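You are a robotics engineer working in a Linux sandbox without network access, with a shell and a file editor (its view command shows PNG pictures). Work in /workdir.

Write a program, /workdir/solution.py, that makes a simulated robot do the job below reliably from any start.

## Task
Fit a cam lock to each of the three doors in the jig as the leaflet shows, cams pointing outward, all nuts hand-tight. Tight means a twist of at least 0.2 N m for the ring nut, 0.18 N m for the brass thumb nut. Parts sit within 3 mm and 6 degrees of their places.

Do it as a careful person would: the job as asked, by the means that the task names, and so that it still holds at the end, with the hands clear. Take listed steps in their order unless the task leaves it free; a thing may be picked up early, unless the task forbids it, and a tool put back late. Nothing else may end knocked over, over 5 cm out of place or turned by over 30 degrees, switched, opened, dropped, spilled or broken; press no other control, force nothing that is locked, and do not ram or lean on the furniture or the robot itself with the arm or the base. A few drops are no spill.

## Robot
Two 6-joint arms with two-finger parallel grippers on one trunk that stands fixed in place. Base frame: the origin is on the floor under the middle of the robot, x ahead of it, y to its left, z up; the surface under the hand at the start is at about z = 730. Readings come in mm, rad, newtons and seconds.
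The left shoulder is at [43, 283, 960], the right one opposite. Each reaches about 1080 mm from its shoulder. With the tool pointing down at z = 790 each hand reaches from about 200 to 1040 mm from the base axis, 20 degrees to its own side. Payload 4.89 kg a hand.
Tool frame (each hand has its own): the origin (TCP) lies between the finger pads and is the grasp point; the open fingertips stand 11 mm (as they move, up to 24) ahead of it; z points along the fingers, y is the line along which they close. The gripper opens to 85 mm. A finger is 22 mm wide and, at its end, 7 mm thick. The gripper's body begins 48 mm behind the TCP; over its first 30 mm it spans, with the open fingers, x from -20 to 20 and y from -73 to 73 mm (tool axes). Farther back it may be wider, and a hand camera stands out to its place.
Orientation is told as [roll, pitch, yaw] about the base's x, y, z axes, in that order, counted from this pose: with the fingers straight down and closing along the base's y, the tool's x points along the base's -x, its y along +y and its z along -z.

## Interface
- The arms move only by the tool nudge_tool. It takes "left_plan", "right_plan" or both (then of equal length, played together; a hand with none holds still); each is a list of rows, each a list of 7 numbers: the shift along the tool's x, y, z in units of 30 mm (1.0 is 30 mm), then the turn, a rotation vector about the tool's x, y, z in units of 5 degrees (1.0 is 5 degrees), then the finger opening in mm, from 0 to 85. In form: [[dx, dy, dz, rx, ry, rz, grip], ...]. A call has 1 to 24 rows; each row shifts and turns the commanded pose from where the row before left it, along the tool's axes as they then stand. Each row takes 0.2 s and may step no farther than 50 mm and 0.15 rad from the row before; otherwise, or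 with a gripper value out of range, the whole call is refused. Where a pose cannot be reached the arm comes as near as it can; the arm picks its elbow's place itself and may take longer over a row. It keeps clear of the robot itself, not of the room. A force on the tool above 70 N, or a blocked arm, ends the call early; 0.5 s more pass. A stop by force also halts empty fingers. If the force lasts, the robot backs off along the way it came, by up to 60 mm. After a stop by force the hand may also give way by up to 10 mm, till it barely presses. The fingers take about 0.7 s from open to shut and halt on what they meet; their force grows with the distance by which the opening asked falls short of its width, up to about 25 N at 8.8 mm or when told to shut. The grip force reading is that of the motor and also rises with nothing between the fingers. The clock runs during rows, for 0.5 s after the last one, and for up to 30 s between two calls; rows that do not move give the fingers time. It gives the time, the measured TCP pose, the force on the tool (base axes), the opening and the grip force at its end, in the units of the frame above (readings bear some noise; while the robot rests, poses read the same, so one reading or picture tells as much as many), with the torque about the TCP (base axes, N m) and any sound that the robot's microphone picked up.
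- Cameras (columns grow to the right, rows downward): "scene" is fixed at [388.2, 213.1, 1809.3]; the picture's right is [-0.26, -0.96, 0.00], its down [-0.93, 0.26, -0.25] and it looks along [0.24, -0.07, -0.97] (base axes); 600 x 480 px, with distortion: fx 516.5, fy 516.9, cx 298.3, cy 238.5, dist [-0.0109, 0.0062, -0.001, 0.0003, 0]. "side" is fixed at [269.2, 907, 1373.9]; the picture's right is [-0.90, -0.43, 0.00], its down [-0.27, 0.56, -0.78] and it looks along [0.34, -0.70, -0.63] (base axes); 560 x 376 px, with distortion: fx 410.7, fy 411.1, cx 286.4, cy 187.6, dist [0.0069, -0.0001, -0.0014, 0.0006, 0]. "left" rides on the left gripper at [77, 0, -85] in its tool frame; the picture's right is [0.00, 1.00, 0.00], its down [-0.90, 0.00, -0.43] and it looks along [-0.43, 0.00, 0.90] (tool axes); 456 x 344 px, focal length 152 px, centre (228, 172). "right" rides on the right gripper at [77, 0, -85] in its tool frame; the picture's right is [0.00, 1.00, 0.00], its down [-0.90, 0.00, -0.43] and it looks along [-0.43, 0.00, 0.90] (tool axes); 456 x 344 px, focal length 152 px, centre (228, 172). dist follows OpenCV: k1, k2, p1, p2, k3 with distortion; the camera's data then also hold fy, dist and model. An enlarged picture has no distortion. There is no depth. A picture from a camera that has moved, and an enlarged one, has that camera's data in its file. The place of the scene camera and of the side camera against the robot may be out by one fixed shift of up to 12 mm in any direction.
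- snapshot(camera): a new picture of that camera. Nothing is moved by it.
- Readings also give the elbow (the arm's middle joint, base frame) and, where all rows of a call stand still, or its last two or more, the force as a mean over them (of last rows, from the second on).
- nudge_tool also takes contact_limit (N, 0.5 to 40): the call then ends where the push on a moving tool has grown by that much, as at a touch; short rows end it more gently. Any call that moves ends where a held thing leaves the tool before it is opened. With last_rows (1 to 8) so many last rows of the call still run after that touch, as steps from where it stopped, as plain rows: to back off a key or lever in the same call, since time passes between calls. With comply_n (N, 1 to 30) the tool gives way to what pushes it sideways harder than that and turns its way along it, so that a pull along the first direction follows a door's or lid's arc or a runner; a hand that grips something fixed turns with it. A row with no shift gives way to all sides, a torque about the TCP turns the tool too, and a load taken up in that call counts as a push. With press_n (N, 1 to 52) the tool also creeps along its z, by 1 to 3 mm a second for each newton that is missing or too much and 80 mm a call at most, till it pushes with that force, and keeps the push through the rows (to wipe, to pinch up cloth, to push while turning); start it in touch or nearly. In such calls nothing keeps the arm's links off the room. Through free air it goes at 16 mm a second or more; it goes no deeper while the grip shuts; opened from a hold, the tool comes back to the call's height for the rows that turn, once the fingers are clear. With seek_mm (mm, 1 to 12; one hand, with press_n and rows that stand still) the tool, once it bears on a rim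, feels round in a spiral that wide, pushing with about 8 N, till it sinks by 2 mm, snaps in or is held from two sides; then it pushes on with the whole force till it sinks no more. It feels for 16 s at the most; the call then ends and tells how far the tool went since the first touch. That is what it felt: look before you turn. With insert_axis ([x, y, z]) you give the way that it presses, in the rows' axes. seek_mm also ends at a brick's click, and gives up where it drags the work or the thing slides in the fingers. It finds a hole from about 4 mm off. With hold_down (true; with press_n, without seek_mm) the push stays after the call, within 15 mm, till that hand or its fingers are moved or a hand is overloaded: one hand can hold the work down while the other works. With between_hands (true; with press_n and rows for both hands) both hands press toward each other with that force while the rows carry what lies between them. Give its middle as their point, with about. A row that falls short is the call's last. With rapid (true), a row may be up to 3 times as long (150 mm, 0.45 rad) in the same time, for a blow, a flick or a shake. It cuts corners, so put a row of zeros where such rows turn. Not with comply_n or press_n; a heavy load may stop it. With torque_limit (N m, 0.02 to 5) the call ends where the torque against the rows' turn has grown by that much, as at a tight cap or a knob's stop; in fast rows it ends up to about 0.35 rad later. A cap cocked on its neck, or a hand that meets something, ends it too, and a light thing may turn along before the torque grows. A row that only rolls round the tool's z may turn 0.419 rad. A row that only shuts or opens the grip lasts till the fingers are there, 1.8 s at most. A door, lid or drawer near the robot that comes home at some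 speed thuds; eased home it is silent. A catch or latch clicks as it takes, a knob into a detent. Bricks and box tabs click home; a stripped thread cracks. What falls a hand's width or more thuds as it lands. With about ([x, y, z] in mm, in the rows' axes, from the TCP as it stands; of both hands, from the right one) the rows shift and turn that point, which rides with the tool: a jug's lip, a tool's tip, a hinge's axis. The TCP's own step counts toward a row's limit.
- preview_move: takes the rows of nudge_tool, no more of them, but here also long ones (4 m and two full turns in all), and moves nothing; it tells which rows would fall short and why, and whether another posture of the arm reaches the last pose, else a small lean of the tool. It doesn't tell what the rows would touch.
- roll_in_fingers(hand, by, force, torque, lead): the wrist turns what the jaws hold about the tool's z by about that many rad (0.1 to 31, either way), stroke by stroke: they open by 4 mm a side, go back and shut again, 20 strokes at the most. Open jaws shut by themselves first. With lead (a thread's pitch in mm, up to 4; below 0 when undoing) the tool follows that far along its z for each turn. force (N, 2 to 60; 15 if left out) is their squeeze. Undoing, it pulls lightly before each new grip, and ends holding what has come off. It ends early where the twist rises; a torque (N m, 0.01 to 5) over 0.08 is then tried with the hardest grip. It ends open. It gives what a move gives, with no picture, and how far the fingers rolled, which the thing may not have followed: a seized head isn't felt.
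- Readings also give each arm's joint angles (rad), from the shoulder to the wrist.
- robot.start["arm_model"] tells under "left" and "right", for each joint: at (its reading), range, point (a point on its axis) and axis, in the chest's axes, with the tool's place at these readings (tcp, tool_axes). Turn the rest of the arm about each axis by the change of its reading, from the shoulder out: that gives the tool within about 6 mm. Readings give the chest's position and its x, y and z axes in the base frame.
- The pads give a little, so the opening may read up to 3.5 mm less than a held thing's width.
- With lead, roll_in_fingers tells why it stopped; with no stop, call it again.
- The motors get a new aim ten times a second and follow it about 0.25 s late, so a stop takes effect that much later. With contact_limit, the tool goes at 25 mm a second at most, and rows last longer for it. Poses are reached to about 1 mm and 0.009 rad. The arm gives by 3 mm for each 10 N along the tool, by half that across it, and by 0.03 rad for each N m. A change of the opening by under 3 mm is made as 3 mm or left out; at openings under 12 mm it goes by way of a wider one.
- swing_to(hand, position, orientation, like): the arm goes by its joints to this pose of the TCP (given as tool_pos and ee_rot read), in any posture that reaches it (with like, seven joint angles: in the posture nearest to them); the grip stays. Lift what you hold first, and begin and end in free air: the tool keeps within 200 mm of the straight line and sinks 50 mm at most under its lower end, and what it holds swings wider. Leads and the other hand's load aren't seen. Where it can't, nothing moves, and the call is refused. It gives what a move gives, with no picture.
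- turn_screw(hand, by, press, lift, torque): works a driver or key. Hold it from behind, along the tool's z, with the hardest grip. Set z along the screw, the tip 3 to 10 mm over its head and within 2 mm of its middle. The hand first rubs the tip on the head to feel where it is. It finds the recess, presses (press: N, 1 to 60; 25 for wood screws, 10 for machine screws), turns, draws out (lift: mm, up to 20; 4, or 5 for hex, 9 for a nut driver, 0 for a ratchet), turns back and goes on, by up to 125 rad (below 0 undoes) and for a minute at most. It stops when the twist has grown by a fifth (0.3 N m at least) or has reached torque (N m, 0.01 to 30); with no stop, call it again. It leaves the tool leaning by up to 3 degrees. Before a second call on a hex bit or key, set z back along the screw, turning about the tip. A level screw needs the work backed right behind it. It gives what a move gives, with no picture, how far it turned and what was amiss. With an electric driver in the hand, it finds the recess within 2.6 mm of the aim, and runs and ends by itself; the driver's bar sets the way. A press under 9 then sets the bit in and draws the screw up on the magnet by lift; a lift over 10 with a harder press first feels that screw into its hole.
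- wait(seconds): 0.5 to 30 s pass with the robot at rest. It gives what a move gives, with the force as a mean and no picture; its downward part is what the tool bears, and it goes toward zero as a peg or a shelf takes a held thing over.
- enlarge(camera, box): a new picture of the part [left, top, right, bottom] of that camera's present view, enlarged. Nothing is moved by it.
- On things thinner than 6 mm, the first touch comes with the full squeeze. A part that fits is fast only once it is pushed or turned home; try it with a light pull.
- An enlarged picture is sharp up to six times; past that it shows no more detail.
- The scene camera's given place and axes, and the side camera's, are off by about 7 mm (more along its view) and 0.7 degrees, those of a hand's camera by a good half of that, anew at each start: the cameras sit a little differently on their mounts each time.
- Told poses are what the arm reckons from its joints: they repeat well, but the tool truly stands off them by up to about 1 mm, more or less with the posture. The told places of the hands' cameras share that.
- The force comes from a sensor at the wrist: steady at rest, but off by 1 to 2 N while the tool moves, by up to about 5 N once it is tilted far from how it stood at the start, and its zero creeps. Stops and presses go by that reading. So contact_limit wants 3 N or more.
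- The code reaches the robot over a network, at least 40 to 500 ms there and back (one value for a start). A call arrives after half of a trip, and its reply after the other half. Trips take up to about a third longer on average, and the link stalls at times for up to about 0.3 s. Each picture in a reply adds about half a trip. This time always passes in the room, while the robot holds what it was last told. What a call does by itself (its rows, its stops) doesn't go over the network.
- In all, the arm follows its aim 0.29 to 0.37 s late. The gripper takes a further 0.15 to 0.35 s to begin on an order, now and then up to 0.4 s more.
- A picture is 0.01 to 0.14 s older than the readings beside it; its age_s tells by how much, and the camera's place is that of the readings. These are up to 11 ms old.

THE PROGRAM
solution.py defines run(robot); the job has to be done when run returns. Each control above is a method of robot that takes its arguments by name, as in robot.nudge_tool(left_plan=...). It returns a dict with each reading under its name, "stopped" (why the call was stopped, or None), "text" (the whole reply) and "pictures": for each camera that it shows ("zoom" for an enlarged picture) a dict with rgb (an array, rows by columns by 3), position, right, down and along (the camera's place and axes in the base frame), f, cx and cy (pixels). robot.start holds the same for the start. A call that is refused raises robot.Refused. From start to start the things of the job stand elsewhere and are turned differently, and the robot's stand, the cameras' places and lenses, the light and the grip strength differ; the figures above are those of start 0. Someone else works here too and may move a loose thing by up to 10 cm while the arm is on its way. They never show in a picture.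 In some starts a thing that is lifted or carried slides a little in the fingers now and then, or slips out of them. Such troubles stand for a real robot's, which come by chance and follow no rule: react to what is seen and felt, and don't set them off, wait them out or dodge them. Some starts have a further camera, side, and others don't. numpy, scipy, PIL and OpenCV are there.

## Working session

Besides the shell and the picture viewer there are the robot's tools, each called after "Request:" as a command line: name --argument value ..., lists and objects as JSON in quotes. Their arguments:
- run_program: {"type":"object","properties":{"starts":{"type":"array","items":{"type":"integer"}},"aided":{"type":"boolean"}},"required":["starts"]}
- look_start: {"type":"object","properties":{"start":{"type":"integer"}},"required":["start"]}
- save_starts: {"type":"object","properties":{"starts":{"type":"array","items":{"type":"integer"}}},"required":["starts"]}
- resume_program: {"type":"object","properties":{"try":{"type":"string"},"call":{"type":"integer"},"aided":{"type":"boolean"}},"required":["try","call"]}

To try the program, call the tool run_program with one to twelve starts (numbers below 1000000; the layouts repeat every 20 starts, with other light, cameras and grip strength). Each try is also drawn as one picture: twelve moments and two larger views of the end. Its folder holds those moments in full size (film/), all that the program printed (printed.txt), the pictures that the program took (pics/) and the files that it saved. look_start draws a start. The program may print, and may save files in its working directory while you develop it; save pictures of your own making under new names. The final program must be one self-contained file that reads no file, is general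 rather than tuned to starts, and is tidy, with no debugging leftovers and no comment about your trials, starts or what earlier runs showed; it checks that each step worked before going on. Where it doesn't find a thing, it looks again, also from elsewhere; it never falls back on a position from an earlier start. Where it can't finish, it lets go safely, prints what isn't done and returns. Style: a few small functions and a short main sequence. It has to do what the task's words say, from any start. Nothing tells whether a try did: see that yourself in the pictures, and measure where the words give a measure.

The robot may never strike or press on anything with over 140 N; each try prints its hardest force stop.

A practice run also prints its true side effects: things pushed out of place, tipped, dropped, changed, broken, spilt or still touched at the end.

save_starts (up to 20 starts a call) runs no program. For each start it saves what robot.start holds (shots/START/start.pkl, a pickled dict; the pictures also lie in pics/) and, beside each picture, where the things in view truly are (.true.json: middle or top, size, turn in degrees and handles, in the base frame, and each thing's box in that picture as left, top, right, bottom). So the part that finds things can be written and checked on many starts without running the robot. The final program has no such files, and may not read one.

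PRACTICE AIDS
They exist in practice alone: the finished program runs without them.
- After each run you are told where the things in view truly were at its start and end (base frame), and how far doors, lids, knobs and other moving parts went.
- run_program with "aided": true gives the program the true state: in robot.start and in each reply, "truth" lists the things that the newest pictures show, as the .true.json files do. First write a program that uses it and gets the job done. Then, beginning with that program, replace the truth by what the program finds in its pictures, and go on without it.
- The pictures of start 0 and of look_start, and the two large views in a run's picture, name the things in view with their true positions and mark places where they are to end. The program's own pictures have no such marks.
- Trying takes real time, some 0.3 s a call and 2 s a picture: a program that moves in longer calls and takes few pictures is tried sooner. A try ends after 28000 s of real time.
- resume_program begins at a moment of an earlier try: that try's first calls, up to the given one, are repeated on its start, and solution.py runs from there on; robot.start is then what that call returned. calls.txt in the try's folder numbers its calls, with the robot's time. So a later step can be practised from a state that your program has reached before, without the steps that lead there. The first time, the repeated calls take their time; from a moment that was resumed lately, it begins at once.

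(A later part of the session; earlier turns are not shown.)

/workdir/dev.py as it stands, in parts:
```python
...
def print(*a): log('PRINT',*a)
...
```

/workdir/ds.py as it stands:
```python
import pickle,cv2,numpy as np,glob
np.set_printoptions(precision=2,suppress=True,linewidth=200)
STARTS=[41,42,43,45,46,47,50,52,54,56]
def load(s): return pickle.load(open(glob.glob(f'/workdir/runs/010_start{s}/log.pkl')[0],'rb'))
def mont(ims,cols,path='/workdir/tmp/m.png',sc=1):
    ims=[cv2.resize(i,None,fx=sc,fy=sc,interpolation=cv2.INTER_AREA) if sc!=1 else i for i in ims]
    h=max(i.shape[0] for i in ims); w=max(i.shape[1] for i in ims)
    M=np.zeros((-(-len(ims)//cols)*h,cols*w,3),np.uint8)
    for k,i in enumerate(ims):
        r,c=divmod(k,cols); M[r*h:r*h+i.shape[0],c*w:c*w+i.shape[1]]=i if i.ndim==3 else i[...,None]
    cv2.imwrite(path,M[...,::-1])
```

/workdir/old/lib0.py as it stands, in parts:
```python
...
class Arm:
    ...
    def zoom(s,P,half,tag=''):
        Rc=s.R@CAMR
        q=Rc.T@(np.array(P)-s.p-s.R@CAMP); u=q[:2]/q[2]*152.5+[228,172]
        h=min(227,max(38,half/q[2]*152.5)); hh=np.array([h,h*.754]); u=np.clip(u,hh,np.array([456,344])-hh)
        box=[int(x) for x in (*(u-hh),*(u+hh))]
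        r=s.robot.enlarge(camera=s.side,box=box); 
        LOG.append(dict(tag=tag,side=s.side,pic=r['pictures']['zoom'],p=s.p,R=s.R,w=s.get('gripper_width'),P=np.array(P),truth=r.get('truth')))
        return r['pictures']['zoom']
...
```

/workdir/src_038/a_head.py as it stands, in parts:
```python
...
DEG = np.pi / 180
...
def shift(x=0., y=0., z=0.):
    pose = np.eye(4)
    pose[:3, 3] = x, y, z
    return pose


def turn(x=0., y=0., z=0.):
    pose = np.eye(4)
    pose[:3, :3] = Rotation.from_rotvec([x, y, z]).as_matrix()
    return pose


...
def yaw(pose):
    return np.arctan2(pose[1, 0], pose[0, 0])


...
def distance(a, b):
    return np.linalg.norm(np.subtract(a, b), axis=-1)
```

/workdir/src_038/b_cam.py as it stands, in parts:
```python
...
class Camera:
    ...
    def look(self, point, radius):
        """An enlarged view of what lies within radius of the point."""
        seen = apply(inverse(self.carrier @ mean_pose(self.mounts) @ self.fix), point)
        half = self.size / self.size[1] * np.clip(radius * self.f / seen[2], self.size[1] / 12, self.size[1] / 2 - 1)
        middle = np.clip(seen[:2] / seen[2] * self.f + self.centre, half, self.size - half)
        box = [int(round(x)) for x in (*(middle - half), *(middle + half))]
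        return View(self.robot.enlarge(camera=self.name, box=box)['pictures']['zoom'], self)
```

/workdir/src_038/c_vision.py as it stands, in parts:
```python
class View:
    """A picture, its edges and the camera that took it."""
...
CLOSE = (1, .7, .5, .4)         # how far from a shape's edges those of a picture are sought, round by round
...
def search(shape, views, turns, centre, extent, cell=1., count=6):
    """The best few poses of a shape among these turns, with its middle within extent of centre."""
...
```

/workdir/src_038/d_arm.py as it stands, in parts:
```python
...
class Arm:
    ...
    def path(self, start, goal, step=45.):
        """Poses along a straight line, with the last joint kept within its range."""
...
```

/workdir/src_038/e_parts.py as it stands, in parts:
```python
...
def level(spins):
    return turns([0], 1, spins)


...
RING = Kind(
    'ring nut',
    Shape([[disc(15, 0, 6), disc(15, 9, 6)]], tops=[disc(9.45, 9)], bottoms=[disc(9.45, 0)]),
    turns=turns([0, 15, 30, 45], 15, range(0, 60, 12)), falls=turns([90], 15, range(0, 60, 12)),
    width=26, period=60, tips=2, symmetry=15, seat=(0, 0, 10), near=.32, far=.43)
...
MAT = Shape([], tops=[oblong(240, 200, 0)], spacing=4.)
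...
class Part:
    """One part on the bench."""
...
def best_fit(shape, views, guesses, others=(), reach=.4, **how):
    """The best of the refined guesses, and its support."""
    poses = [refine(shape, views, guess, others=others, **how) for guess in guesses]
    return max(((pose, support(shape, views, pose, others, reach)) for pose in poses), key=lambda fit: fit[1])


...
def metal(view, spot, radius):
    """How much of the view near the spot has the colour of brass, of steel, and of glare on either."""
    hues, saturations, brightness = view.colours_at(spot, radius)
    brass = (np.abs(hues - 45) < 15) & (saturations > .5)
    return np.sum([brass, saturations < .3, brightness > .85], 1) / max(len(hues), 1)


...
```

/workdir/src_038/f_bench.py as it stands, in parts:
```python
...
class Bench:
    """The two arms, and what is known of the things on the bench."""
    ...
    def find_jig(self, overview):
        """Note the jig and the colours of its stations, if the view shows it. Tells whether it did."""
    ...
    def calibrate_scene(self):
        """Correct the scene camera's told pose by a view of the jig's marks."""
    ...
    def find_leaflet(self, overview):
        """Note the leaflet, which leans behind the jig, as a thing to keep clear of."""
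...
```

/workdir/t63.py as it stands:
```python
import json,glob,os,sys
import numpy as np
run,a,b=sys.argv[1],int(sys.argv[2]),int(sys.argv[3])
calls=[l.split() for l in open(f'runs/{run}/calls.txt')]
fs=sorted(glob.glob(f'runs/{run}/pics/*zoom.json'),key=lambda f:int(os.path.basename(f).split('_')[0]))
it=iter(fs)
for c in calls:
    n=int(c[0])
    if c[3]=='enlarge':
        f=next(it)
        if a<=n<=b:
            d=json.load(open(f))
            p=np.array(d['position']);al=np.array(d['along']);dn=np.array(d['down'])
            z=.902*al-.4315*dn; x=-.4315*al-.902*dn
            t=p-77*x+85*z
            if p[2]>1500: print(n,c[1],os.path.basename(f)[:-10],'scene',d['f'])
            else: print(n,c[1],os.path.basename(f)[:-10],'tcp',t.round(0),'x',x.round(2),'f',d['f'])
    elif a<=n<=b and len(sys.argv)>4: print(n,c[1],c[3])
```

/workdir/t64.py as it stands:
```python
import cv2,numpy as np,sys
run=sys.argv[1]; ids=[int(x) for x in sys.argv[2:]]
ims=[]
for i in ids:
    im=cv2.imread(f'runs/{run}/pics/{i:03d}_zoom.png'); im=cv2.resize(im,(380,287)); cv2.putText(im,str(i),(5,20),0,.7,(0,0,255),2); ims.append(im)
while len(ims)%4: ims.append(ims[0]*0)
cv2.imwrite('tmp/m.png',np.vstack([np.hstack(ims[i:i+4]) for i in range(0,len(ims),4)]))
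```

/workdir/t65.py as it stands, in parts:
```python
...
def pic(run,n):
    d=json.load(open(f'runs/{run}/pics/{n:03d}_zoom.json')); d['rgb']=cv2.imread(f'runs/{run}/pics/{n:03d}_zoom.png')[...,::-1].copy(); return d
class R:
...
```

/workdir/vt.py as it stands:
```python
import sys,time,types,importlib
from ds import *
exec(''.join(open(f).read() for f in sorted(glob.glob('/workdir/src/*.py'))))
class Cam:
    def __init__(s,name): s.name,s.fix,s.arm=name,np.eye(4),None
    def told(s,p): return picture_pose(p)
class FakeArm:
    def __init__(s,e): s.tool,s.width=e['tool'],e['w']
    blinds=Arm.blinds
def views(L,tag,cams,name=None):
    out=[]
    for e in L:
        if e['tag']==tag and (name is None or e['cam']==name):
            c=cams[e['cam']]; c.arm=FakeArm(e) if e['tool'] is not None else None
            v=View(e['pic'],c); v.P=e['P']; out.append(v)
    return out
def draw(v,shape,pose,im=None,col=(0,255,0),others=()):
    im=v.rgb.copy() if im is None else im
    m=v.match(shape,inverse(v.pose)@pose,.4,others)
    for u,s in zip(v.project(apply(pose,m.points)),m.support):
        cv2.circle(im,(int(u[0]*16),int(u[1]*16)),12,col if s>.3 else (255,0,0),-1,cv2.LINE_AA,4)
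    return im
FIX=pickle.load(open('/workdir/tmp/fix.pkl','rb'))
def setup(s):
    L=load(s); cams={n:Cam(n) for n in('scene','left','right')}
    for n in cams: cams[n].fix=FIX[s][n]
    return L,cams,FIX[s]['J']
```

View /workdir/runs/038_start232/film.png

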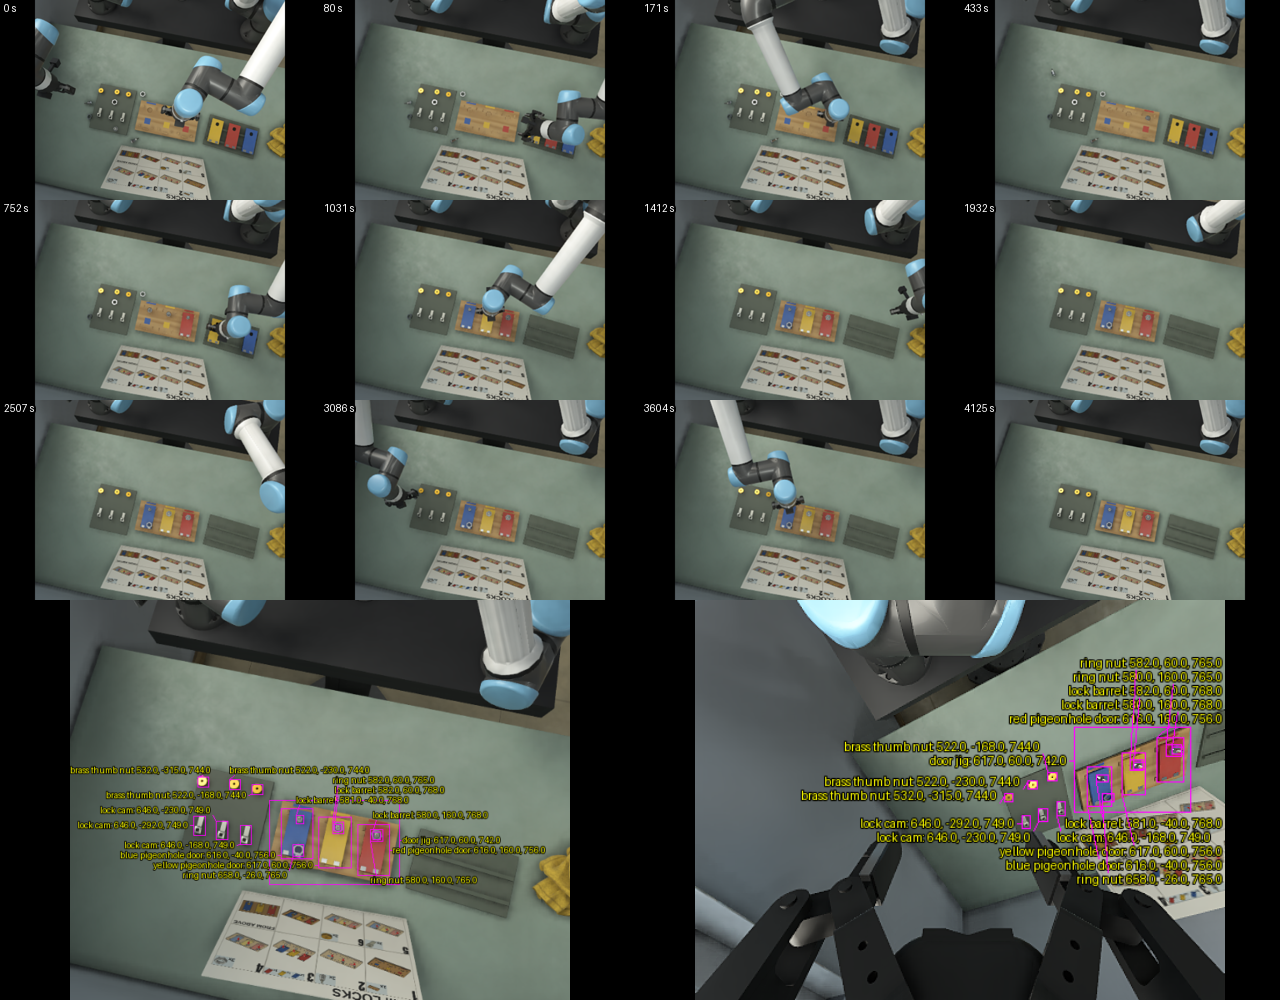

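View /workdir/runs/038_start234/film.png

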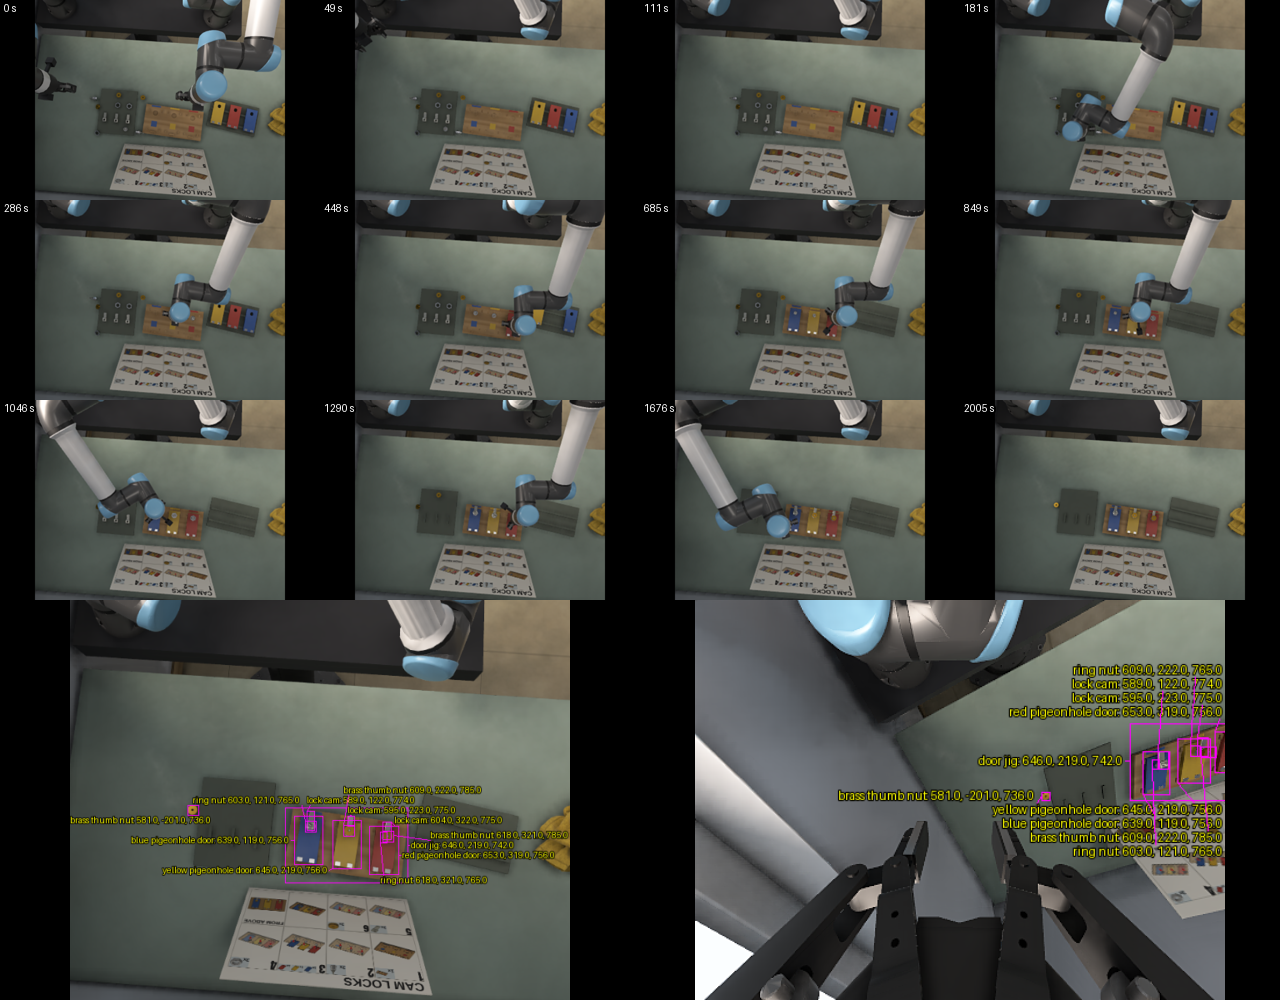

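```bash
cd /workdir && python3 t63.py 038_start232 0 1200 | awk '$2>1000 && $2<1560' | cut -c1-110 | head -150
```

```text
641 1001.1 696 tcp [572. 156. 846.] x [-0.93 -0.38 -0.  ] f 914.9
643 1002.8 698 tcp [647. 110. 847.] x [-0.94 -0.34  0.01] f 903.0
645 1006.6 700 tcp [ 654. -201.  823.] x [-0.79  0.61  0.  ] f 846.0
647 1008.3 702 tcp [ 570. -223.  825.] x [-0.74  0.67  0.  ] f 914.9
649 1010.0 704 tcp [ 556. -310.  824.] x [-0.68  0.73  0.  ] f 846.0
651 1013.3 706 tcp [ 578. -229.  799.] x [-0.5   0.86 -0.  ] f 914.9
659 1026.9 714 tcp [629.   4. 851.] x [-0.98 -0.22  0.  ] f 914.9
661 1029.0 716 tcp [589. 134. 851.] x [-0.93 -0.37  0.01] f 904.4
663 1031.0 719 tcp [582.  60. 823.] x [-0.96 -0.27 -0.01] f 832.6
710 1151.9 768 tcp [581.  61. 785.] x [-0.88 -0.48  0.  ] f 914.9
712 1153.8 770 tcp [581.  61. 785.] x [-0.82 -0.57  0.  ] f 914.9
720 1162.3 778 tcp [581.  62. 782.] x [-0.98 -0.21  0.  ] f 914.9
724 1167.0 782 tcp [600. 142. 846.] x [-0.94 -0.34  0.01] f 903.0
726 1168.7 784 tcp [571.  58. 847.] x [-0.98 -0.2   0.  ] f 914.9
728 1170.5 786 tcp [636.  -2. 846.] x [-0.99 -0.16 -0.  ] f 889.0
731 1181.0 789 tcp [ 616. -282.  820.] x [-0.17 -0.99 -0.  ] f 832.6
733 1183.1 791 tcp [ 675. -349.  974.] x [-0.27 -0.96 -0.  ] f 904.4
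735 1185.9 793 tcp [ 755. -309.  819.] x [-0.21 -0.98  0.  ] f 837.7
737 1192.9 795 tcp [ 668. -338.  798.] x [-0.36  0.93 -0.09] f 914.9
749 1217.8 808 tcp [ 415. -221.  820.] x [-0.64 -0.77  0.01] f 858.4
751 1219.5 810 tcp [ 432. -306.  819.] x [-0.8 -0.6  0. ] f 904.4
753 1221.7 812 tcp [ 517. -333.  819.] x [-0.83 -0.56 -0.  ] f 858.4
755 1226.0 814 tcp [ 439. -302.  790.] x [-0.98  0.18 -0.01] f 914.9
763 1240.2 822 tcp [521.   6. 849.] x [-0.15 -0.99  0.  ] f 904.4
768 1246.7 827 tcp [660. -15. 846.] x [-0.27 -0.96  0.  ] f 874.2
770 1248.4 829 tcp [578. -49. 845.] x [-0.27 -0.96  0.  ] f 914.9
772 1250.1 831 tcp [518.  15. 846.] x [-0.14 -0.99  0.  ] f 874.2
774 1256.4 833 scene 495.1
775 1256.6 834 scene 1940.6
776 1258.4 835 scene 1941.1
777 1260.7 836 scene 2011.5
778 1261.7 837 scene 1996.4
779 1263.0 838 scene 1887.8
780 1263.2 839 scene 1956.2
781 1263.6 840 scene 1874.4
782 1263.9 841 scene 2014.9
783 1264.2 842 scene 1943.1
784 1265.0 843 scene 2062.7
785 1265.3 844 scene 1984.3
786 1265.7 845 scene 2065.7
787 1266.0 846 scene 1902.5
788 1266.3 847 scene 1861.3
789 1266.6 848 scene 2062.8
790 1266.9 849 scene 2031.1
791 1267.2 850 scene 1910.0
792 1268.0 851 scene 1977.4
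793 1268.5 852 scene 1860.1
794 1268.8 853 scene 2029.8
795 1269.1 854 scene 1901.6
796 1269.8 855 scene 1958.8
797 1270.5 856 scene 1842.4
798 1270.7 857 scene 2020.5
799 1271.0 858 scene 1885.0
800 1271.6 860 scene 1939.2
801 1272.1 861 scene 1826.2
802 1272.4 862 scene 2001.7
803 1272.6 863 scene 1883.1
804 1272.9 864 scene 1933.9
805 1273.5 865 scene 1824.7
806 1273.8 866 scene 1987.6
808 1278.1 868 tcp [720. -80. 844.] x [-0.96 -0.29  0.01] f 827.7
810 1279.8 870 tcp [648. -30. 844.] x [-0.92 -0.39 -0.  ] f 914.9
812 1281.5 872 tcp [663.  58. 843.] x [-0.88 -0.47  0.  ] f 827.7
814 1285.6 874 tcp [ 700. -270.  902.] x [-1.   -0.03  0.01] f 153.2
815 1285.8 875 tcp [ 700. -270.  902.] x [-1.   -0.03  0.01] f 334.1
817 1288.3 877 tcp [ 699. -119.  905.] x [-0.97 -0.24  0.  ] f 153.2
818 1288.5 878 tcp [ 699. -119.  905.] x [-0.97 -0.24  0.  ] f 337.5
820 1291.2 880 tcp [ 551. -271.  903.] x [-1.   -0.04 -0.  ] f 153.4
821 1291.4 881 tcp [ 551. -271.  903.] x [-1.   -0.04 -0.  ] f 334.1
823 1293.6 883 tcp [ 550. -119.  904.] x [-0.95 -0.31  0.  ] f 153.4
824 1293.8 884 tcp [ 550. -119.  904.] x [-0.95 -0.31  0.  ] f 335.9
826 1297.2 886 tcp [ 850. -270.  903.] x [-1.   -0.02  0.  ] f 153.4
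827 1297.3 887 tcp [ 850. -270.  903.] x [-1.   -0.02  0.  ] f 335.9
830 1307.0 890 tcp [700.  30. 904.] x [-0.93  0.36  0.  ] f 153.4
831 1307.2 891 tcp [700.  30. 904.] x [-0.93  0.36  0.  ] f 344.2
834 1316.0 894 tcp [ 399. -271.  903.] x [-1.   -0.05  0.  ] f 153.4
835 1316.2 895 tcp [ 399. -270.  903.] x [-1.   -0.05  0.  ] f 335.9
838 1324.0 898 tcp [550.  30. 905.] x [-0.9   0.44  0.01] f 153.4
839 1324.2 899 tcp [550.  30. 905.] x [-0.9   0.44  0.01] f 342.5
842 1332.4 902 tcp [ 401. -121.  903.] x [-0.91 -0.41  0.01] f 153.4
843 1332.5 903 tcp [ 401. -121.  903.] x [-0.91 -0.41  0.01] f 336.2
846 1341.1 907 tcp [404.  31. 903.] x [-0.83  0.55  0.01] f 153.4
847 1341.3 908 tcp [404.  31. 903.] x [-0.83  0.55  0.01] f 340.6
849 1344.3 910 tcp [701. 180. 905.] x [-0.99  0.16 -0.  ] f 153.2
850 1344.5 911 tcp [701. 180. 905.] x [-0.99  0.16 -0.  ] f 344.2
852 1347.2 913 tcp [550. 180. 904.] x [-0.98  0.2   0.  ] f 153.2
853 1347.4 914 tcp [550. 180. 904.] x [-0.98  0.2   0.  ] f 342.8
855 1350.0 916 tcp [400. 180. 904.] x [-0.96  0.29  0.  ] f 153.4
856 1350.2 917 tcp [400. 180. 904.] x [-0.96  0.29  0.  ] f 342.5
858 1353.4 919 tcp [700. 331. 904.] x [-1.   -0.07  0.  ] f 153.2
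859 1353.6 920 tcp [700. 331. 904.] x [-1.   -0.07 -0.  ] f 342.8
861 1356.1 922 tcp [550. 330. 904.] x [-1.   -0.09  0.  ] f 153.2
862 1356.3 923 tcp [550. 330. 904.] x [-1.   -0.09  0.01] f 342.8
864 1359.0 925 tcp [401. 330. 904.] x [-0.99 -0.13  0.  ] f 153.2
865 1359.2 926 tcp [401. 330. 904.] x [-0.99 -0.13  0.  ] f 342.8
867 1362.3 928 tcp [701. 481. 905.] x [-0.95 -0.3   0.  ] f 153.2
868 1362.5 929 tcp [701. 481. 905.] x [-0.95 -0.3  -0.  ] f 344.2
870 1365.2 931 tcp [550. 480. 904.] x [-0.92 -0.38  0.  ] f 153.4
871 1365.4 932 tcp [550. 480. 904.] x [-0.92 -0.38  0.  ] f 342.5
873 1368.7 934 tcp [851. 481. 904.] x [-0.97 -0.24  0.  ] f 153.4
874 1368.9 935 tcp [851. 481. 904.] x [-0.97 -0.24  0.  ] f 342.5
876 1372.7 937 tcp [401. 479. 902.] x [-0.84 -0.54 -0.  ] f 153.4
877 1372.9 938 tcp [401. 479. 902.] x [-0.84 -0.54 -0.  ] f 340.6
879 1376.1 940 tcp [700. 630. 904.] x [-0.87 -0.49  0.  ] f 153.4
880 1376.3 941 tcp [700. 630. 904.] x [-0.87 -0.49  0.  ] f 342.5
882 1378.7 943 tcp [550. 630. 904.] x [-0.79 -0.61  0.  ] f 153.2
883 1378.9 944 tcp [550. 630. 904.] x [-0.79 -0.61  0.  ] f 342.8
885 1382.1 946 tcp [850. 630. 903.] x [-0.91 -0.41  0.01] f 153.2
886 1382.3 947 tcp [850. 630. 903.] x [-0.91 -0.41  0.01] f 340.8
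888 1385.9 949 tcp [402. 630. 904.] x [-0.63 -0.78  0.  ] f 153.4
889 1386.1 950 tcp [402. 630. 904.] x [-0.63 -0.78  0.  ] f 342.5
892 1393.1 953 tcp [721. -80. 846.] x [-0.96 -0.29  0.01] f 827.7
894 1394.8 955 tcp [648. -30. 846.] x [-0.92 -0.39 -0.  ] f 914.9
896 1396.5 957 tcp [663.  58. 846.] x [-0.88 -0.47  0.  ] f 819.6
899 1405.6 960 tcp [422. 651. 824.] x [-0.63 -0.77  0.  ] f 846.0
901 1407.3 962 tcp [439. 564. 824.] x [-0.77 -0.64  0.  ] f 914.9
903 1409.1 964 tcp [522. 531. 823.] x [-0.87 -0.5  -0.  ] f 846.0
905 1412.2 967 tcp [488. 475. 827.] x [-0.9  -0.43  0.  ] f 858.4
907 1413.9 969 tcp [468. 390. 827.] x [-0.97 -0.26  0.  ] f 914.9
909 1415.6 971 tcp [529. 327. 827.] x [-1.   -0.09  0.  ] f 858.4
911 1419.3 973 tcp [677. 512. 825.] x [-0.93 -0.36  0.  ] f 858.4
913 1421.0 975 tcp [602. 557. 824.] x [-0.88 -0.47 -0.  ] f 914.9
915 1422.7 977 tcp [607. 645. 823.] x [-0.81 -0.58  0.  ] f 858.4
917 1427.5 979 tcp [523. 157. 830.] x [-0.97  0.26  0.01] f 869.1
919 1429.2 981 tcp [455. 106. 830.] x [-0.92  0.39  0.  ] f 904.4
921 1430.9 983 tcp [465.  19. 829.] x [-0.85  0.52 -0.  ] f 846.0
923 1436.9 985 tcp [819. 677. 827.] x [-0.88 -0.47  0.01] f 858.4
925 1438.6 987 tcp [739. 710. 827.] x [-0.83 -0.55 -0.  ] f 904.4
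927 1440.3 989 tcp [738. 799. 827.] x [-0.77 -0.63  0.  ] f 858.4
929 1445.9 991 tcp [926. 635. 827.] x [ 0.79 -0.61 -0.  ] f 846.0
931 1447.6 993 tcp [927. 545. 828.] x [ 0.73 -0.68  0.  ] f 904.4
933 1449.3 995 tcp [838. 531. 827.] x [ 0.74 -0.67  0.  ] f 846.0
935 1454.8 997 tcp [832. 501. 829.] x [-0.96 -0.27  0.  ] f 847.9
937 1456.5 999 tcp [760. 552. 830.] x [-0.93 -0.36  0.  ] f 914.9
939 1458.2 1001 tcp [777. 639. 829.] x [-0.89 -0.46  0.  ] f 858.4
942 1467.4 1004 tcp [ 690. -302.  831.] x [-1.    0.03 -0.  ] f 675.1
944 1469.1 1006 tcp [ 635. -232.  830.] x [-1.   -0.09  0.01] f 771.4
946 1470.8 1008 tcp [ 674. -152.  830.] x [-0.98 -0.21 -0.  ] f 672.5
948 1474.2 1010 tcp [ 624. -213.  830.] x [-0.68 -0.73  0.  ] f 672.5
950 1475.9 1012 tcp [ 636. -299.  829.] x [-0.78 -0.62  0.  ] f 764.1
952 1477.6 1014 tcp [ 723. -322.  830.] x [-0.8 -0.6  0. ] f 681.2
954 1481.0 1016 tcp [ 695. -234.  830.] x [-1.   -0.08  0.  ] f 672.5
956 1482.7 1018 tcp [ 635. -170.  829.] x [-0.98 -0.19 -0.  ] f 771.4
958 1484.4 1020 tcp [666. -88. 830.] x [-0.95 -0.3   0.  ] f 668.6
960 1487.6 1023 tcp [ 546. -152.  822.] x [-0.96 -0.27  0.  ] f 858.4
962 1489.3 1025 tcp [ 510. -231.  821.] x [-0.99 -0.11  0.01] f 904.4
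964 1491.0 1027 tcp [ 564. -302.  820.] x [-1.    0.03  0.  ] f 846.0
966 1494.3 1029 tcp [ 608. -348.  820.] x [-0.83 -0.55  0.  ] f 847.9
968 1496.0 1031 tcp [ 524. -321.  821.] x [-0.81 -0.58  0.  ] f 904.4
970 1497.7 1033 tcp [ 511. -234.  820.] x [-0.69 -0.73  0.  ] f 846.0
```

```bash
cd /workdir && python3 t63.py 038_start234 0 100 | cut -c1-110; python3 t63.py 038_start234 0 1200 | awk '$2>1500 && $2<1720' | cut -c1-110; cat vw.py; ls shots | tr '\n' ' '
```

```text
3 6.8 004 scene 478.3
4 6.9 005 scene 1332.7
6 12.3 008 tcp [621. 124. 931.] x [-0.83 -0.56 -0.  ] f 377.4
8 17.3 010 tcp [537. 122. 854.] x [0.2  0.98 0.01] f 397.3
10 19.4 013 tcp [685.  77. 853.] x [0.37 0.93 0.  ] f 394.4
12 22.8 016 tcp [658.  69. 832.] x [-0.56  0.68  0.48] f 397.3
14 26.3 018 tcp [608. 173. 843.] x [-0.93 -0.33 -0.14] f 394.4
16 28.9 021 tcp [583. 198. 854.] x [-0.76 -0.65 -0.  ] f 392.8
18 31.0 023 tcp [674.  63. 854.] x [-0.88 -0.48  0.  ] f 395.1
20 33.6 025 tcp [661.  98. 844.] x [-0.65 -0.74 -0.14] f 394.4
22 37.1 028 tcp [582. 182. 831.] x [ 0.42 -0.77  0.48] f 395.1
24 40.5 030 tcp [599. 204. 854.] x [1. 0. 0.] f 394.4
26 42.6 033 tcp [585.  49. 854.] x [ 0.99 -0.16 -0.  ] f 394.4
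30 55.6 039 tcp [632. 326. 929.] x [-1.   -0.07  0.  ] f 359.3
32 60.5 041 tcp [560. 362. 855.] x [ 0.66  0.75 -0.  ] f 397.4
34 62.7 044 tcp [662. 247. 855.] x [0.81 0.59 0.  ] f 397.3
36 66.0 047 tcp [637. 257. 832.] x [-0.06  0.87  0.48] f 394.4
38 69.8 049 tcp [648. 372. 844.] x [-0.99  0.11 -0.1 ] f 397.3
40 72.3 052 tcp [635. 407. 855.] x [-0.98 -0.21 -0.  ] f 397.3
42 74.5 054 tcp [645. 243. 854.] x [-1.    0.07  0.01] f 397.3
44 77.0 056 tcp [655. 279. 844.] x [-0.96 -0.25 -0.11] f 394.4
46 80.8 059 tcp [627. 392. 832.] x [ 0.08 -0.87  0.48] f 394.4
48 84.1 061 tcp [653. 404. 855.] x [ 0.88 -0.48  0.  ] f 394.4
50 86.2 064 tcp [565. 277. 855.] x [ 0.75 -0.66  0.  ] f 394.4
52 91.6 067 scene 1341.0
53 92.0 068 scene 478.3
54 92.1 069 scene 2289.4
55 92.4 070 scene 2291.2
56 92.7 071 scene 2285.7
57 93.0 072 scene 1939.4
58 95.0 073 scene 1953.2
59 99.2 074 scene 1977.5
60 101.1 076 scene 1978.9
61 102.9 077 scene 1915.6
62 103.2 078 scene 1902.7
63 103.4 079 scene 1944.6
64 103.6 080 scene 1942.0
65 103.9 081 scene 1987.3
66 104.6 082 scene 1978.9
67 104.8 084 scene 2007.6
68 105.0 085 scene 2014.3
69 105.3 086 scene 1914.3
70 105.5 087 scene 1905.2
71 105.7 088 scene 2016.8
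72 106.0 089 scene 2011.0
73 106.2 090 scene 1951.5
74 106.4 091 scene 1973.4
75 106.6 092 scene 1939.2
76 107.4 093 scene 1977.5
77 108.1 094 scene 1912.9
78 108.3 095 scene 1918.2
79 108.5 096 scene 2008.6
80 108.7 097 scene 2009.9
81 108.9 098 scene 1936.0
82 111.5 099 scene 1976.2
83 115.5 101 scene 1900.1
84 115.7 102 scene 2007.6
85 115.9 103 scene 1930.7
86 117.7 104 scene 1972.8
87 121.0 106 scene 1896.3
88 121.2 107 scene 1992.9
90 126.7 110 tcp [770. 104. 844.] x [-0.97  0.25  0.  ] f 728.5
92 128.4 112 tcp [701.  52. 844.] x [-0.94  0.33  0.  ] f 819.6
94 130.1 114 tcp [722. -34. 842.] x [-0.91  0.42  0.  ] f 724.3
96 134.8 117 tcp [693. 391. 851.] x [-0.99 -0.16 -0.  ] f 716.8
98 136.6 119 tcp [627. 449. 853.] x [-0.96 -0.28  0.01] f 827.7
100 138.2 121 tcp [649. 534. 852.] x [-0.92 -0.4  -0.  ] f 718.5
868 1586.2 933 tcp [598. 304. 866.] x [-0.76 -0.65 -0.  ] f 904.4
870 1587.9 935 tcp [602. 217. 866.] x [-0.85 -0.52 -0.  ] f 914.9
872 1589.6 938 tcp [682. 183. 867.] x [-0.87 -0.49  0.  ] f 914.9
874 1593.6 940 tcp [ 665. -156.  825.] x [-0.82  0.57  0.01] f 889.0
876 1595.3 942 tcp [ 582. -181.  825.] x [-0.77  0.64 -0.  ] f 914.9
878 1596.9 944 tcp [ 572. -269.  826.] x [-0.72  0.7   0.  ] f 891.4
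880 1600.8 946 tcp [ 588. -200.  800.] x [-0.02  0.99  0.15] f 914.9
892 1623.8 958 tcp [ 657. -169.  821.] x [-0.81  0.58 -0.  ] f 904.4
894 1625.5 960 tcp [ 572. -194.  821.] x [-0.76  0.65 -0.  ] f 914.9
896 1627.6 962 tcp [ 561. -281.  820.] x [-0.7   0.72  0.  ] f 914.9
898 1630.9 964 tcp [ 579. -199.  793.] x [-0.7   0.72 -0.  ] f 914.9
907 1645.5 973 tcp [608.  39. 866.] x [-0.88  0.48  0.01] f 904.4
909 1647.2 975 tcp [593. 125. 866.] x [-0.93  0.36 -0.  ] f 914.9
911 1648.9 977 tcp [663. 178. 866.] x [-0.96  0.27  0.  ] f 904.4
913 1654.5 979 scene 478.3
914 1654.6 980 scene 1939.4
915 1654.8 981 scene 1953.2
916 1655.1 982 scene 1977.5
918 1659.2 984 tcp [ 627. -269.  822.] x [-1.   -0.03  0.  ] f 889.0
920 1660.9 986 tcp [ 570. -202.  822.] x [-0.99 -0.16  0.  ] f 904.4
922 1662.6 988 tcp [ 603. -120.  822.] x [-0.96 -0.28  0.  ] f 874.2
924 1665.7 990 tcp [ 580. -201.  791.] x [-1.   -0.05  0.  ] f 914.9
930 1675.8 997 tcp [670.  75. 865.] x [-0.92 -0.38  0.  ] f 914.9
932 1677.5 999 tcp [593. 116. 865.] x [-0.88 -0.48  0.  ] f 914.9
934 1679.2 1001 tcp [601. 205. 866.] x [-0.84 -0.55  0.  ] f 914.9
936 1685.3 1003 scene 478.3
937 1685.5 1004 scene 1939.4
938 1685.7 1005 scene 1953.2
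939 1685.9 1006 scene 1977.5
941 1690.1 1008 tcp [ 626. -269.  820.] x [-1.   -0.03  0.01] f 874.2
943 1692.2 1010 tcp [ 570. -203.  822.] x [-0.99 -0.17 -0.  ] f 914.9
945 1693.9 1012 tcp [ 603. -120.  821.] x [-0.96 -0.28  0.01] f 874.2
947 1697.0 1014 tcp [ 580. -202.  790.] x [-1.   -0.02  0.  ] f 904.4
953 1707.2 1020 tcp [669.  72. 866.] x [-0.93 -0.36 -0.  ] f 914.9
955 1708.9 1022 tcp [593. 118. 866.] x [-0.89 -0.45  0.01] f 914.9
957 1710.6 1024 tcp [603. 206. 866.] x [-0.85 -0.53  0.  ] f 914.9
959 1716.7 1026 scene 478.3
960 1716.8 1027 scene 1939.4
961 1717.0 1028 scene 1953.2
962 1717.2 1029 scene 1977.5
from vt import *
def load_views(d):
    out=[]
    with open(glob.glob(f'/workdir/runs/{d}*/views.pkl')[0] if '/' not in d else d,'rb') as f:
        while True:
            try: out.append(pickle.load(f))
            except EOFError: return out
def mk(e):
    c=Cam(e['cam']); c.fix=e['fix']; T=e['told']
    v=View(dict(rgb=cv2.imdecode(e['png'],1),f=e['f'],cx=e['centre'][0]+.5,cy=e['centre'][1]+.5,position=T[:3,3],along=T[:3,2],right=T[:3,0]),c)
    v.blinds=e['blinds']; v.P=e['point']; v.e=e; return v
def between(E,a,b): return [mk(e) for e in E if a<=e['call']<=b]
0 1 10 11 12 13 14 15 16 17 18 19 2 213 3 4 5 6 7 8 9 
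```

Request:
save_starts --starts '[232,234]'

```text
shots/232: start.pkl, pics/000_scene.true.json, pics/000_right.true.json, pics/000_left.true.json, pics/000_side.true.json
shots/234: start.pkl, pics/000_scene.true.json, pics/000_right.true.json, pics/000_left.true.json, pics/000_side.true.json
```

```bash
cd /workdir && python3 t64.py 038_start232 831 835 868 870 872 953 955 957 && cp tmp/m.png tmp/m1.png && python3 t64.py 038_start234 068 107 940 942 946 960 964 990
```

```text
(no output)
```

View /workdir/tmp/m1.png

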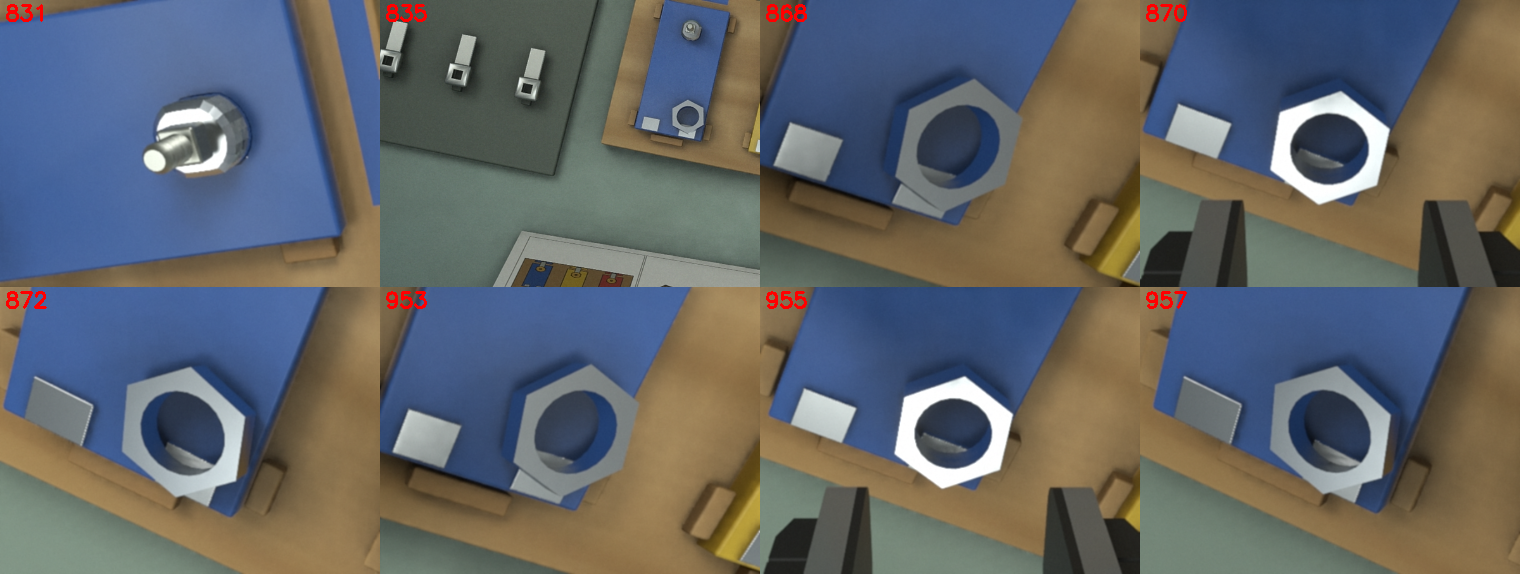

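View /workdir/tmp/m.png

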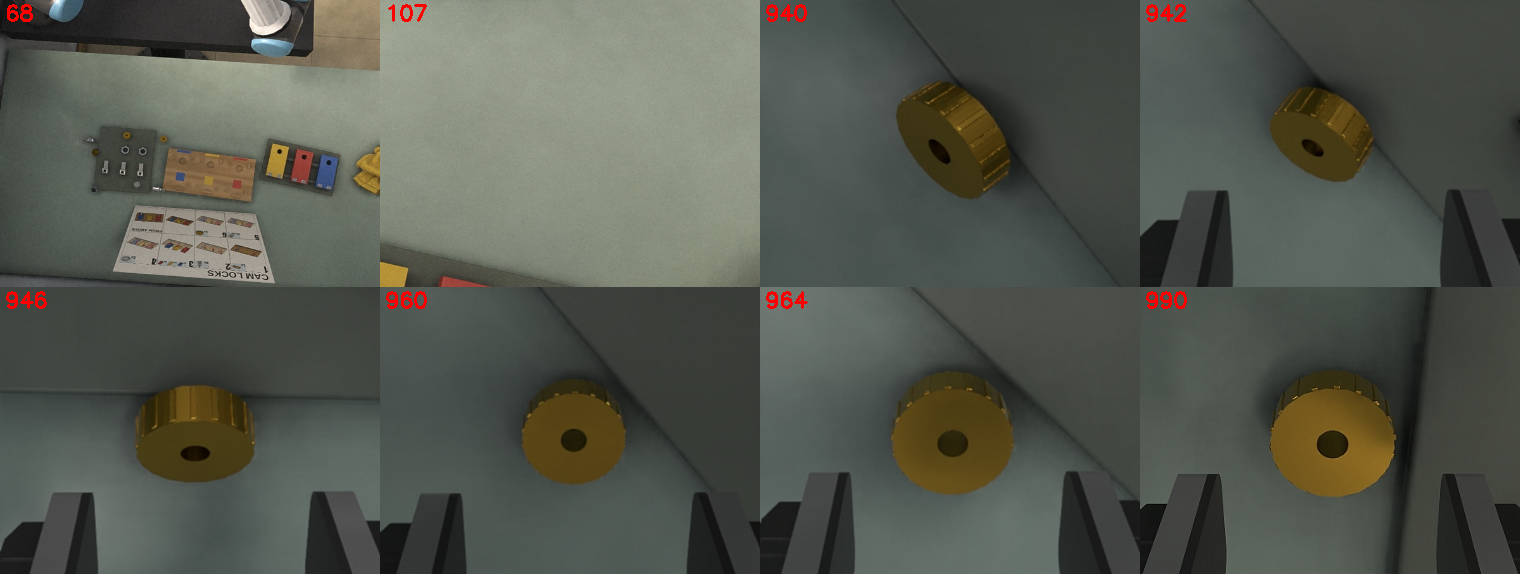

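```bash
cd /workdir && python3 t63.py 038_start234 100 150 | cut -c1-110; cat > t72.py <<'E'
from t65 import *
r=R('038_start234',234,range(0,150)); b=Bench(r); b.use=lambda a:None
ov=b.scene.look(np.array([650,150,730]),2000); print(b.find_jig(ov),b.jig[:3,3],yaw(b.jig)/DEG,b.hues)
b.jig=shift(646,219,750)@turn(z=-94*DEG); b.calibrate_scene(); b.find_leaflet(ov)
centre=np.r_[610,-85,738]
guesses = search(MAT, [ov], level(range(0, 180, 2)), centre, (90, 90, 0), 3.)
for g in guesses:
    pose, backing = best_fit(MAT, [ov], [g], reach=3, spread=(5, 5, .01, .001, .001, .05), reaches=(6, 5, 4, 3))
    print(pose[:3,3],yaw(pose)/DEG,backing)
print(ov.floor)
E
OMP_NUM_THREADS=1 python3 t72.py; cat > t73.py <<'E'
from t65 import *
for ids in ([868,870,872],[953,955,957]):
    views=[]
    for n in ids:
        c=Cam('left'); c.fix=np.eye(4); views.append(View(pic('038_start232',n),c))
    for kind in (RING,):
        guesses=search(kind.shape,views,kind.turns,np.array([658,-26,765.]),(21,21,16),1.4,8)
        pose,backing=best_fit(kind.shape,views,guesses,reaches=(2.8,2.1,*CLOSE)); p=Part(kind,pose)
        print(p.middle,backing,[[metal(v,p.middle,r).round(2) for v in views] for r in (10,14)])
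E
OMP_NUM_THREADS=1 python3 t73.py; cat vt.py | head -30
```

```text
100 138.2 121 tcp [649. 534. 852.] x [-0.92 -0.4  -0.  ] f 718.5
102 141.0 123 tcp [649. 511. 859.] x [-0.93 -0.38 -0.  ] f 728.5
104 142.7 126 tcp [623. 427. 860.] x [-0.97 -0.24  0.  ] f 827.7
106 144.4 128 tcp [686. 365. 859.] x [-0.99 -0.13  0.  ] f 728.5
109 153.4 132 tcp [ 591. -287.  834.] x [-1.  0.  0.] f 709.5
111 155.1 134 tcp [ 536. -219.  834.] x [-0.99 -0.13  0.  ] f 807.0
113 156.8 136 tcp [ 569. -138.  834.] x [-0.96 -0.27  0.  ] f 724.3
116 167.6 140 tcp [764.  17. 860.] x [-0.94  0.35  0.  ] f 576.4
118 169.3 142 tcp [688. -28. 861.] x [-0.9   0.43  0.  ] f 662.2
120 171.0 145 tcp [ 700. -116.  861.] x [-0.86  0.51 -0.  ] f 582.8
122 176.0 147 tcp [698. -31. 805.] x [-0.99 -0.13  0.  ] f 760.2
126 184.3 152 tcp [638. 252. 863.] x [-0.98  0.2  -0.  ] f 551.8
128 186.4 154 tcp [650. 387. 863.] x [-1.   -0.03  0.  ] f 551.8
130 188.1 156 tcp [615. 323. 830.] x [-1.    0.08  0.01] f 609.9
140 208.4 168 tcp [658. 394. 859.] x [-1.   -0.04  0.  ] f 749.3
142 210.1 170 tcp [607. 322. 859.] x [-1.    0.07  0.  ] f 858.4
144 211.8 172 tcp [646. 244. 859.] x [-0.98  0.21  0.  ] f 749.3
146 215.4 175 tcp [771. 106. 836.] x [-0.97  0.24 -0.  ] f 724.3
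148 217.1 177 tcp [701.  54. 836.] x [-0.94  0.34  0.01] f 819.6
150 218.8 179 tcp [722. -34. 836.] x [-0.91  0.42 -0.  ] f 728.5
True [645.78 223.07 749.75] -93.92923204471133 [np.float32(5.446968), np.float32(43.003014), np.float32(221.41632)]
[610.86 -81.8  738.  ] 178.645968901455 0.308089469903289
[612.36 -35.15 738.  ] 176.81141565918495 0.2698937681344723
[633.74 -56.12 738.  ] 87.26922369483634 0.21204484591307454
[590.11 -62.45 738.  ] 89.54979317882523 0.1972562720945572
[ 632.93 -101.55  738.  ] 89.61706507004065 0.2113040549861619
[611.36 -41.96 738.  ] 1.3513445425029056 0.2341447039079094
3.8074312
[656.05 -23.55 765.02] 0.5285083858021263 [[array([0.  , 0.29, 0.  ]), array([0.  , 0.45, 0.19]), array([0.  , 0.31, 0.02])], [array([0.  , 0.49, 0.  ]), array([0.  , 0.61, 0.42]), array([0.  , 0.56, 0.07])]]
[656.69 -23.59 764.2 ] 0.6102119655369925 [[array([0.  , 0.32, 0.  ]), array([0.  , 0.47, 0.2 ]), array([0. , 0.3, 0. ])], [array([0.  , 0.52, 0.  ]), array([0.  , 0.62, 0.43]), array([0.  , 0.56, 0.  ])]]
import sys,time,types,importlib
from ds import *
exec(''.join(open(f).read() for f in sorted(glob.glob('/workdir/src/*.py'))))
class Cam:
    def __init__(s,name): s.name,s.fix,s.arm=name,np.eye(4),None
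    def told(s,p): return picture_pose(p)
class FakeArm:
    def __init__(s,e): s.tool,s.width=e['tool'],e['w']
    blinds=Arm.blinds
def views(L,tag,cams,name=None):
    out=[]
    for e in L:
        if e['tag']==tag and (name is None or e['cam']==name):
            c=cams[e['cam']]; c.arm=FakeArm(e) if e['tool'] is not None else None
            v=View(e['pic'],c); v.P=e['P']; out.append(v)
    return out
def draw(v,shape,pose,im=None,col=(0,255,0),others=()):
    im=v.rgb.copy() if im is None else im
    m=v.match(shape,inverse(v.pose)@pose,.4,others)
    for u,s in zip(v.project(apply(pose,m.points)),m.support):
        cv2.circle(im,(int(u[0]*16),int(u[1]*16)),12,col if s>.3 else (255,0,0),-1,cv2.LINE_AA,4)
    return im
FIX=pickle.load(open('/workdir/tmp/fix.pkl','rb'))
def setup(s):
    L=load(s); cams={n:Cam(n) for n in('scene','left','right')}
    for n in cams: cams[n].fix=FIX[s][n]
    return L,cams,FIX[s]['J']
```

```bash
cd /workdir && cat > t74.py <<'E'
from t65 import *
def view(run,f):
    return View(pic(run,int(os.path.basename(f).split('_')[0])),Cam('scene'))
for d in sorted(glob.glob('runs/03[38]_start*')):
    run=d[5:]; st=int(run.split('start')[1]); fs=sorted(glob.glob(d+'/pics/*zoom.json'),key=lambda f:int(os.path.basename(f).split('_')[0]))
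    ov=view(run,fs[0]); T=json.load(open(f'shots/{st%20}/pics/000_scene.true.json')); T=T if isinstance(T,list) else T['things']
    centre=np.r_[np.median([t['centre'][:2] for t in T if 'nut' in t['name'] or 'lock' in t['name']],0),738]
    guesses=search(MAT,[ov],level(range(0,180,2)),centre,(90,90,0),3.)
    fits=sorted((best_fit(MAT,[ov],[g],reach=3,spread=(5,5,.01,.001,.001,.05),reaches=(6,5,4,3)) for g in guesses),key=lambda f:-f[1])
    cams=np.array([t['centre'][:2] for t in T if 'cam' in t['name']])
    far=[f for f in fits if distance(f[0][:3,3],fits[0][0][:3,3])>10]
    Z=[view(run,f) for f in fs[25:140] if (lambda j:j['position'][2]>1500 and 1380<j['f']<1650)(json.load(open(f)))][:1]
    zs=''
    for z in Z:
        zs=[round(float(best_fit(MAT,[z],[f[0]],reach=1.5,spread=(3,3,.01,.001,.001,.02),reaches=(4,3,2,1.5))[1]),2) for f in (fits[0],far[0])]
    print(run,fits[0][0][:2,3].round(),round(yaw(fits[0][0])/DEG),'back %.2f next %.2f'%(fits[0][1],far[0][1]),'floor %.1f'%ov.floor,'cams-mat',(cams.mean(0)-fits[0][0][:2,3]).round(),zs,flush=True)
E
OMP_NUM_THREADS=1 python3 t74.py
```

```text
033_start200 [663. -61.] 0 back 0.44 next 0.29 floor 3.8 cams-mat [ 33. -19.] [0.45, 0.23]
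033_start206 [ 597. -128.] 0 back 0.52 next 0.29 floor 3.4 cams-mat [49. -2.] [0.0, 0.0]
033_start209 [ 706. -245.] 1 back 0.58 next 0.35 floor 3.3 cams-mat [39.  5.] [0.69, 0.36]
033_start210 [ 691. -250.] -1 back 0.46 next 0.28 floor 2.5 cams-mat [55. 20.] 
033_start211 [ 607. -145.] 3 back 0.52 next 0.50 floor 3.5 cams-mat [43.  1.] [0.7, 0.48]
033_start212 [ 619. -212.] 0 back 0.38 next 0.35 floor 3.2 cams-mat [ 27. -18.] [0.53, 0.34]
033_start213 [597. -72.] 0 back 0.40 next 0.35 floor 1.9 cams-mat [49. -8.] [0.54, 0.34]
033_start214 [598. -92.] 178 back 0.45 next 0.32 floor 3.5 cams-mat [46.  7.] 
033_start215 [ 607. -143.] 177 back 0.61 next 0.38 floor 2.0 cams-mat [36.  1.] [0.65, 0.4]
033_start217 [653. -73.] -1 back 0.45 next 0.32 floor 2.8 cams-mat [43. -7.] 
033_start218 [ 660. -181.] 0 back 0.63 next 0.35 floor 2.7 cams-mat [36.  1.] 
033_start219 [ 702. -135.] 1 back 0.44 next 0.41 floor 4.0 cams-mat [49. -1.] [0.65, 0.38]
038_start224 [665. -78.] 90 back 0.37 next 0.36 floor 3.7 cams-mat [31. -2.] 
038_start225 [636. -79.] 178 back 0.55 next 0.34 floor 2.9 cams-mat [ 53. -14.] 
038_start226 [ 600. -125.] 0 back 0.56 next 0.33 floor 2.0 cams-mat [46. -5.] [0.57, 0.33]
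038_start227 [713. -58.] 0 back 0.53 next 0.40 floor 2.3 cams-mat [ 33. -22.] [0.62, 0.45]
038_start228 [ 626. -130.] 1 back 0.47 next 0.31 floor 2.2 cams-mat [20.  0.] [0.6, 0.36]
038_start229 [ 718. -252.] 1 back 0.60 next 0.40 floor 2.1 cams-mat [27. 12.] [0.59, 0.41]
038_start230 [ 713. -216.] 0 back 0.48 next 0.39 floor 3.4 cams-mat [ 33. -14.] 
038_start231 [ 614. -146.] 4 back 0.43 next 0.42 floor 3.3 cams-mat [37.  2.] [0.51, 0.37]
038_start232 [ 606. -223.] 0 back 0.38 next 0.32 floor 3.2 cams-mat [40. -7.] [0.39, 0.29]
038_start233 [623. -87.] -1 back 0.40 next 0.30 floor 2.7 cams-mat [23.  7.] [0.49, 0.27]
038_start234 [610. -78.] -1 back 0.29 next 0.26 floor 3.8 cams-mat [34. -7.] 
038_start235 [ 611. -130.] 177 back 0.58 next 0.39 floor 2.8 cams-mat [ 33. -12.] [0.63, 0.37]
```

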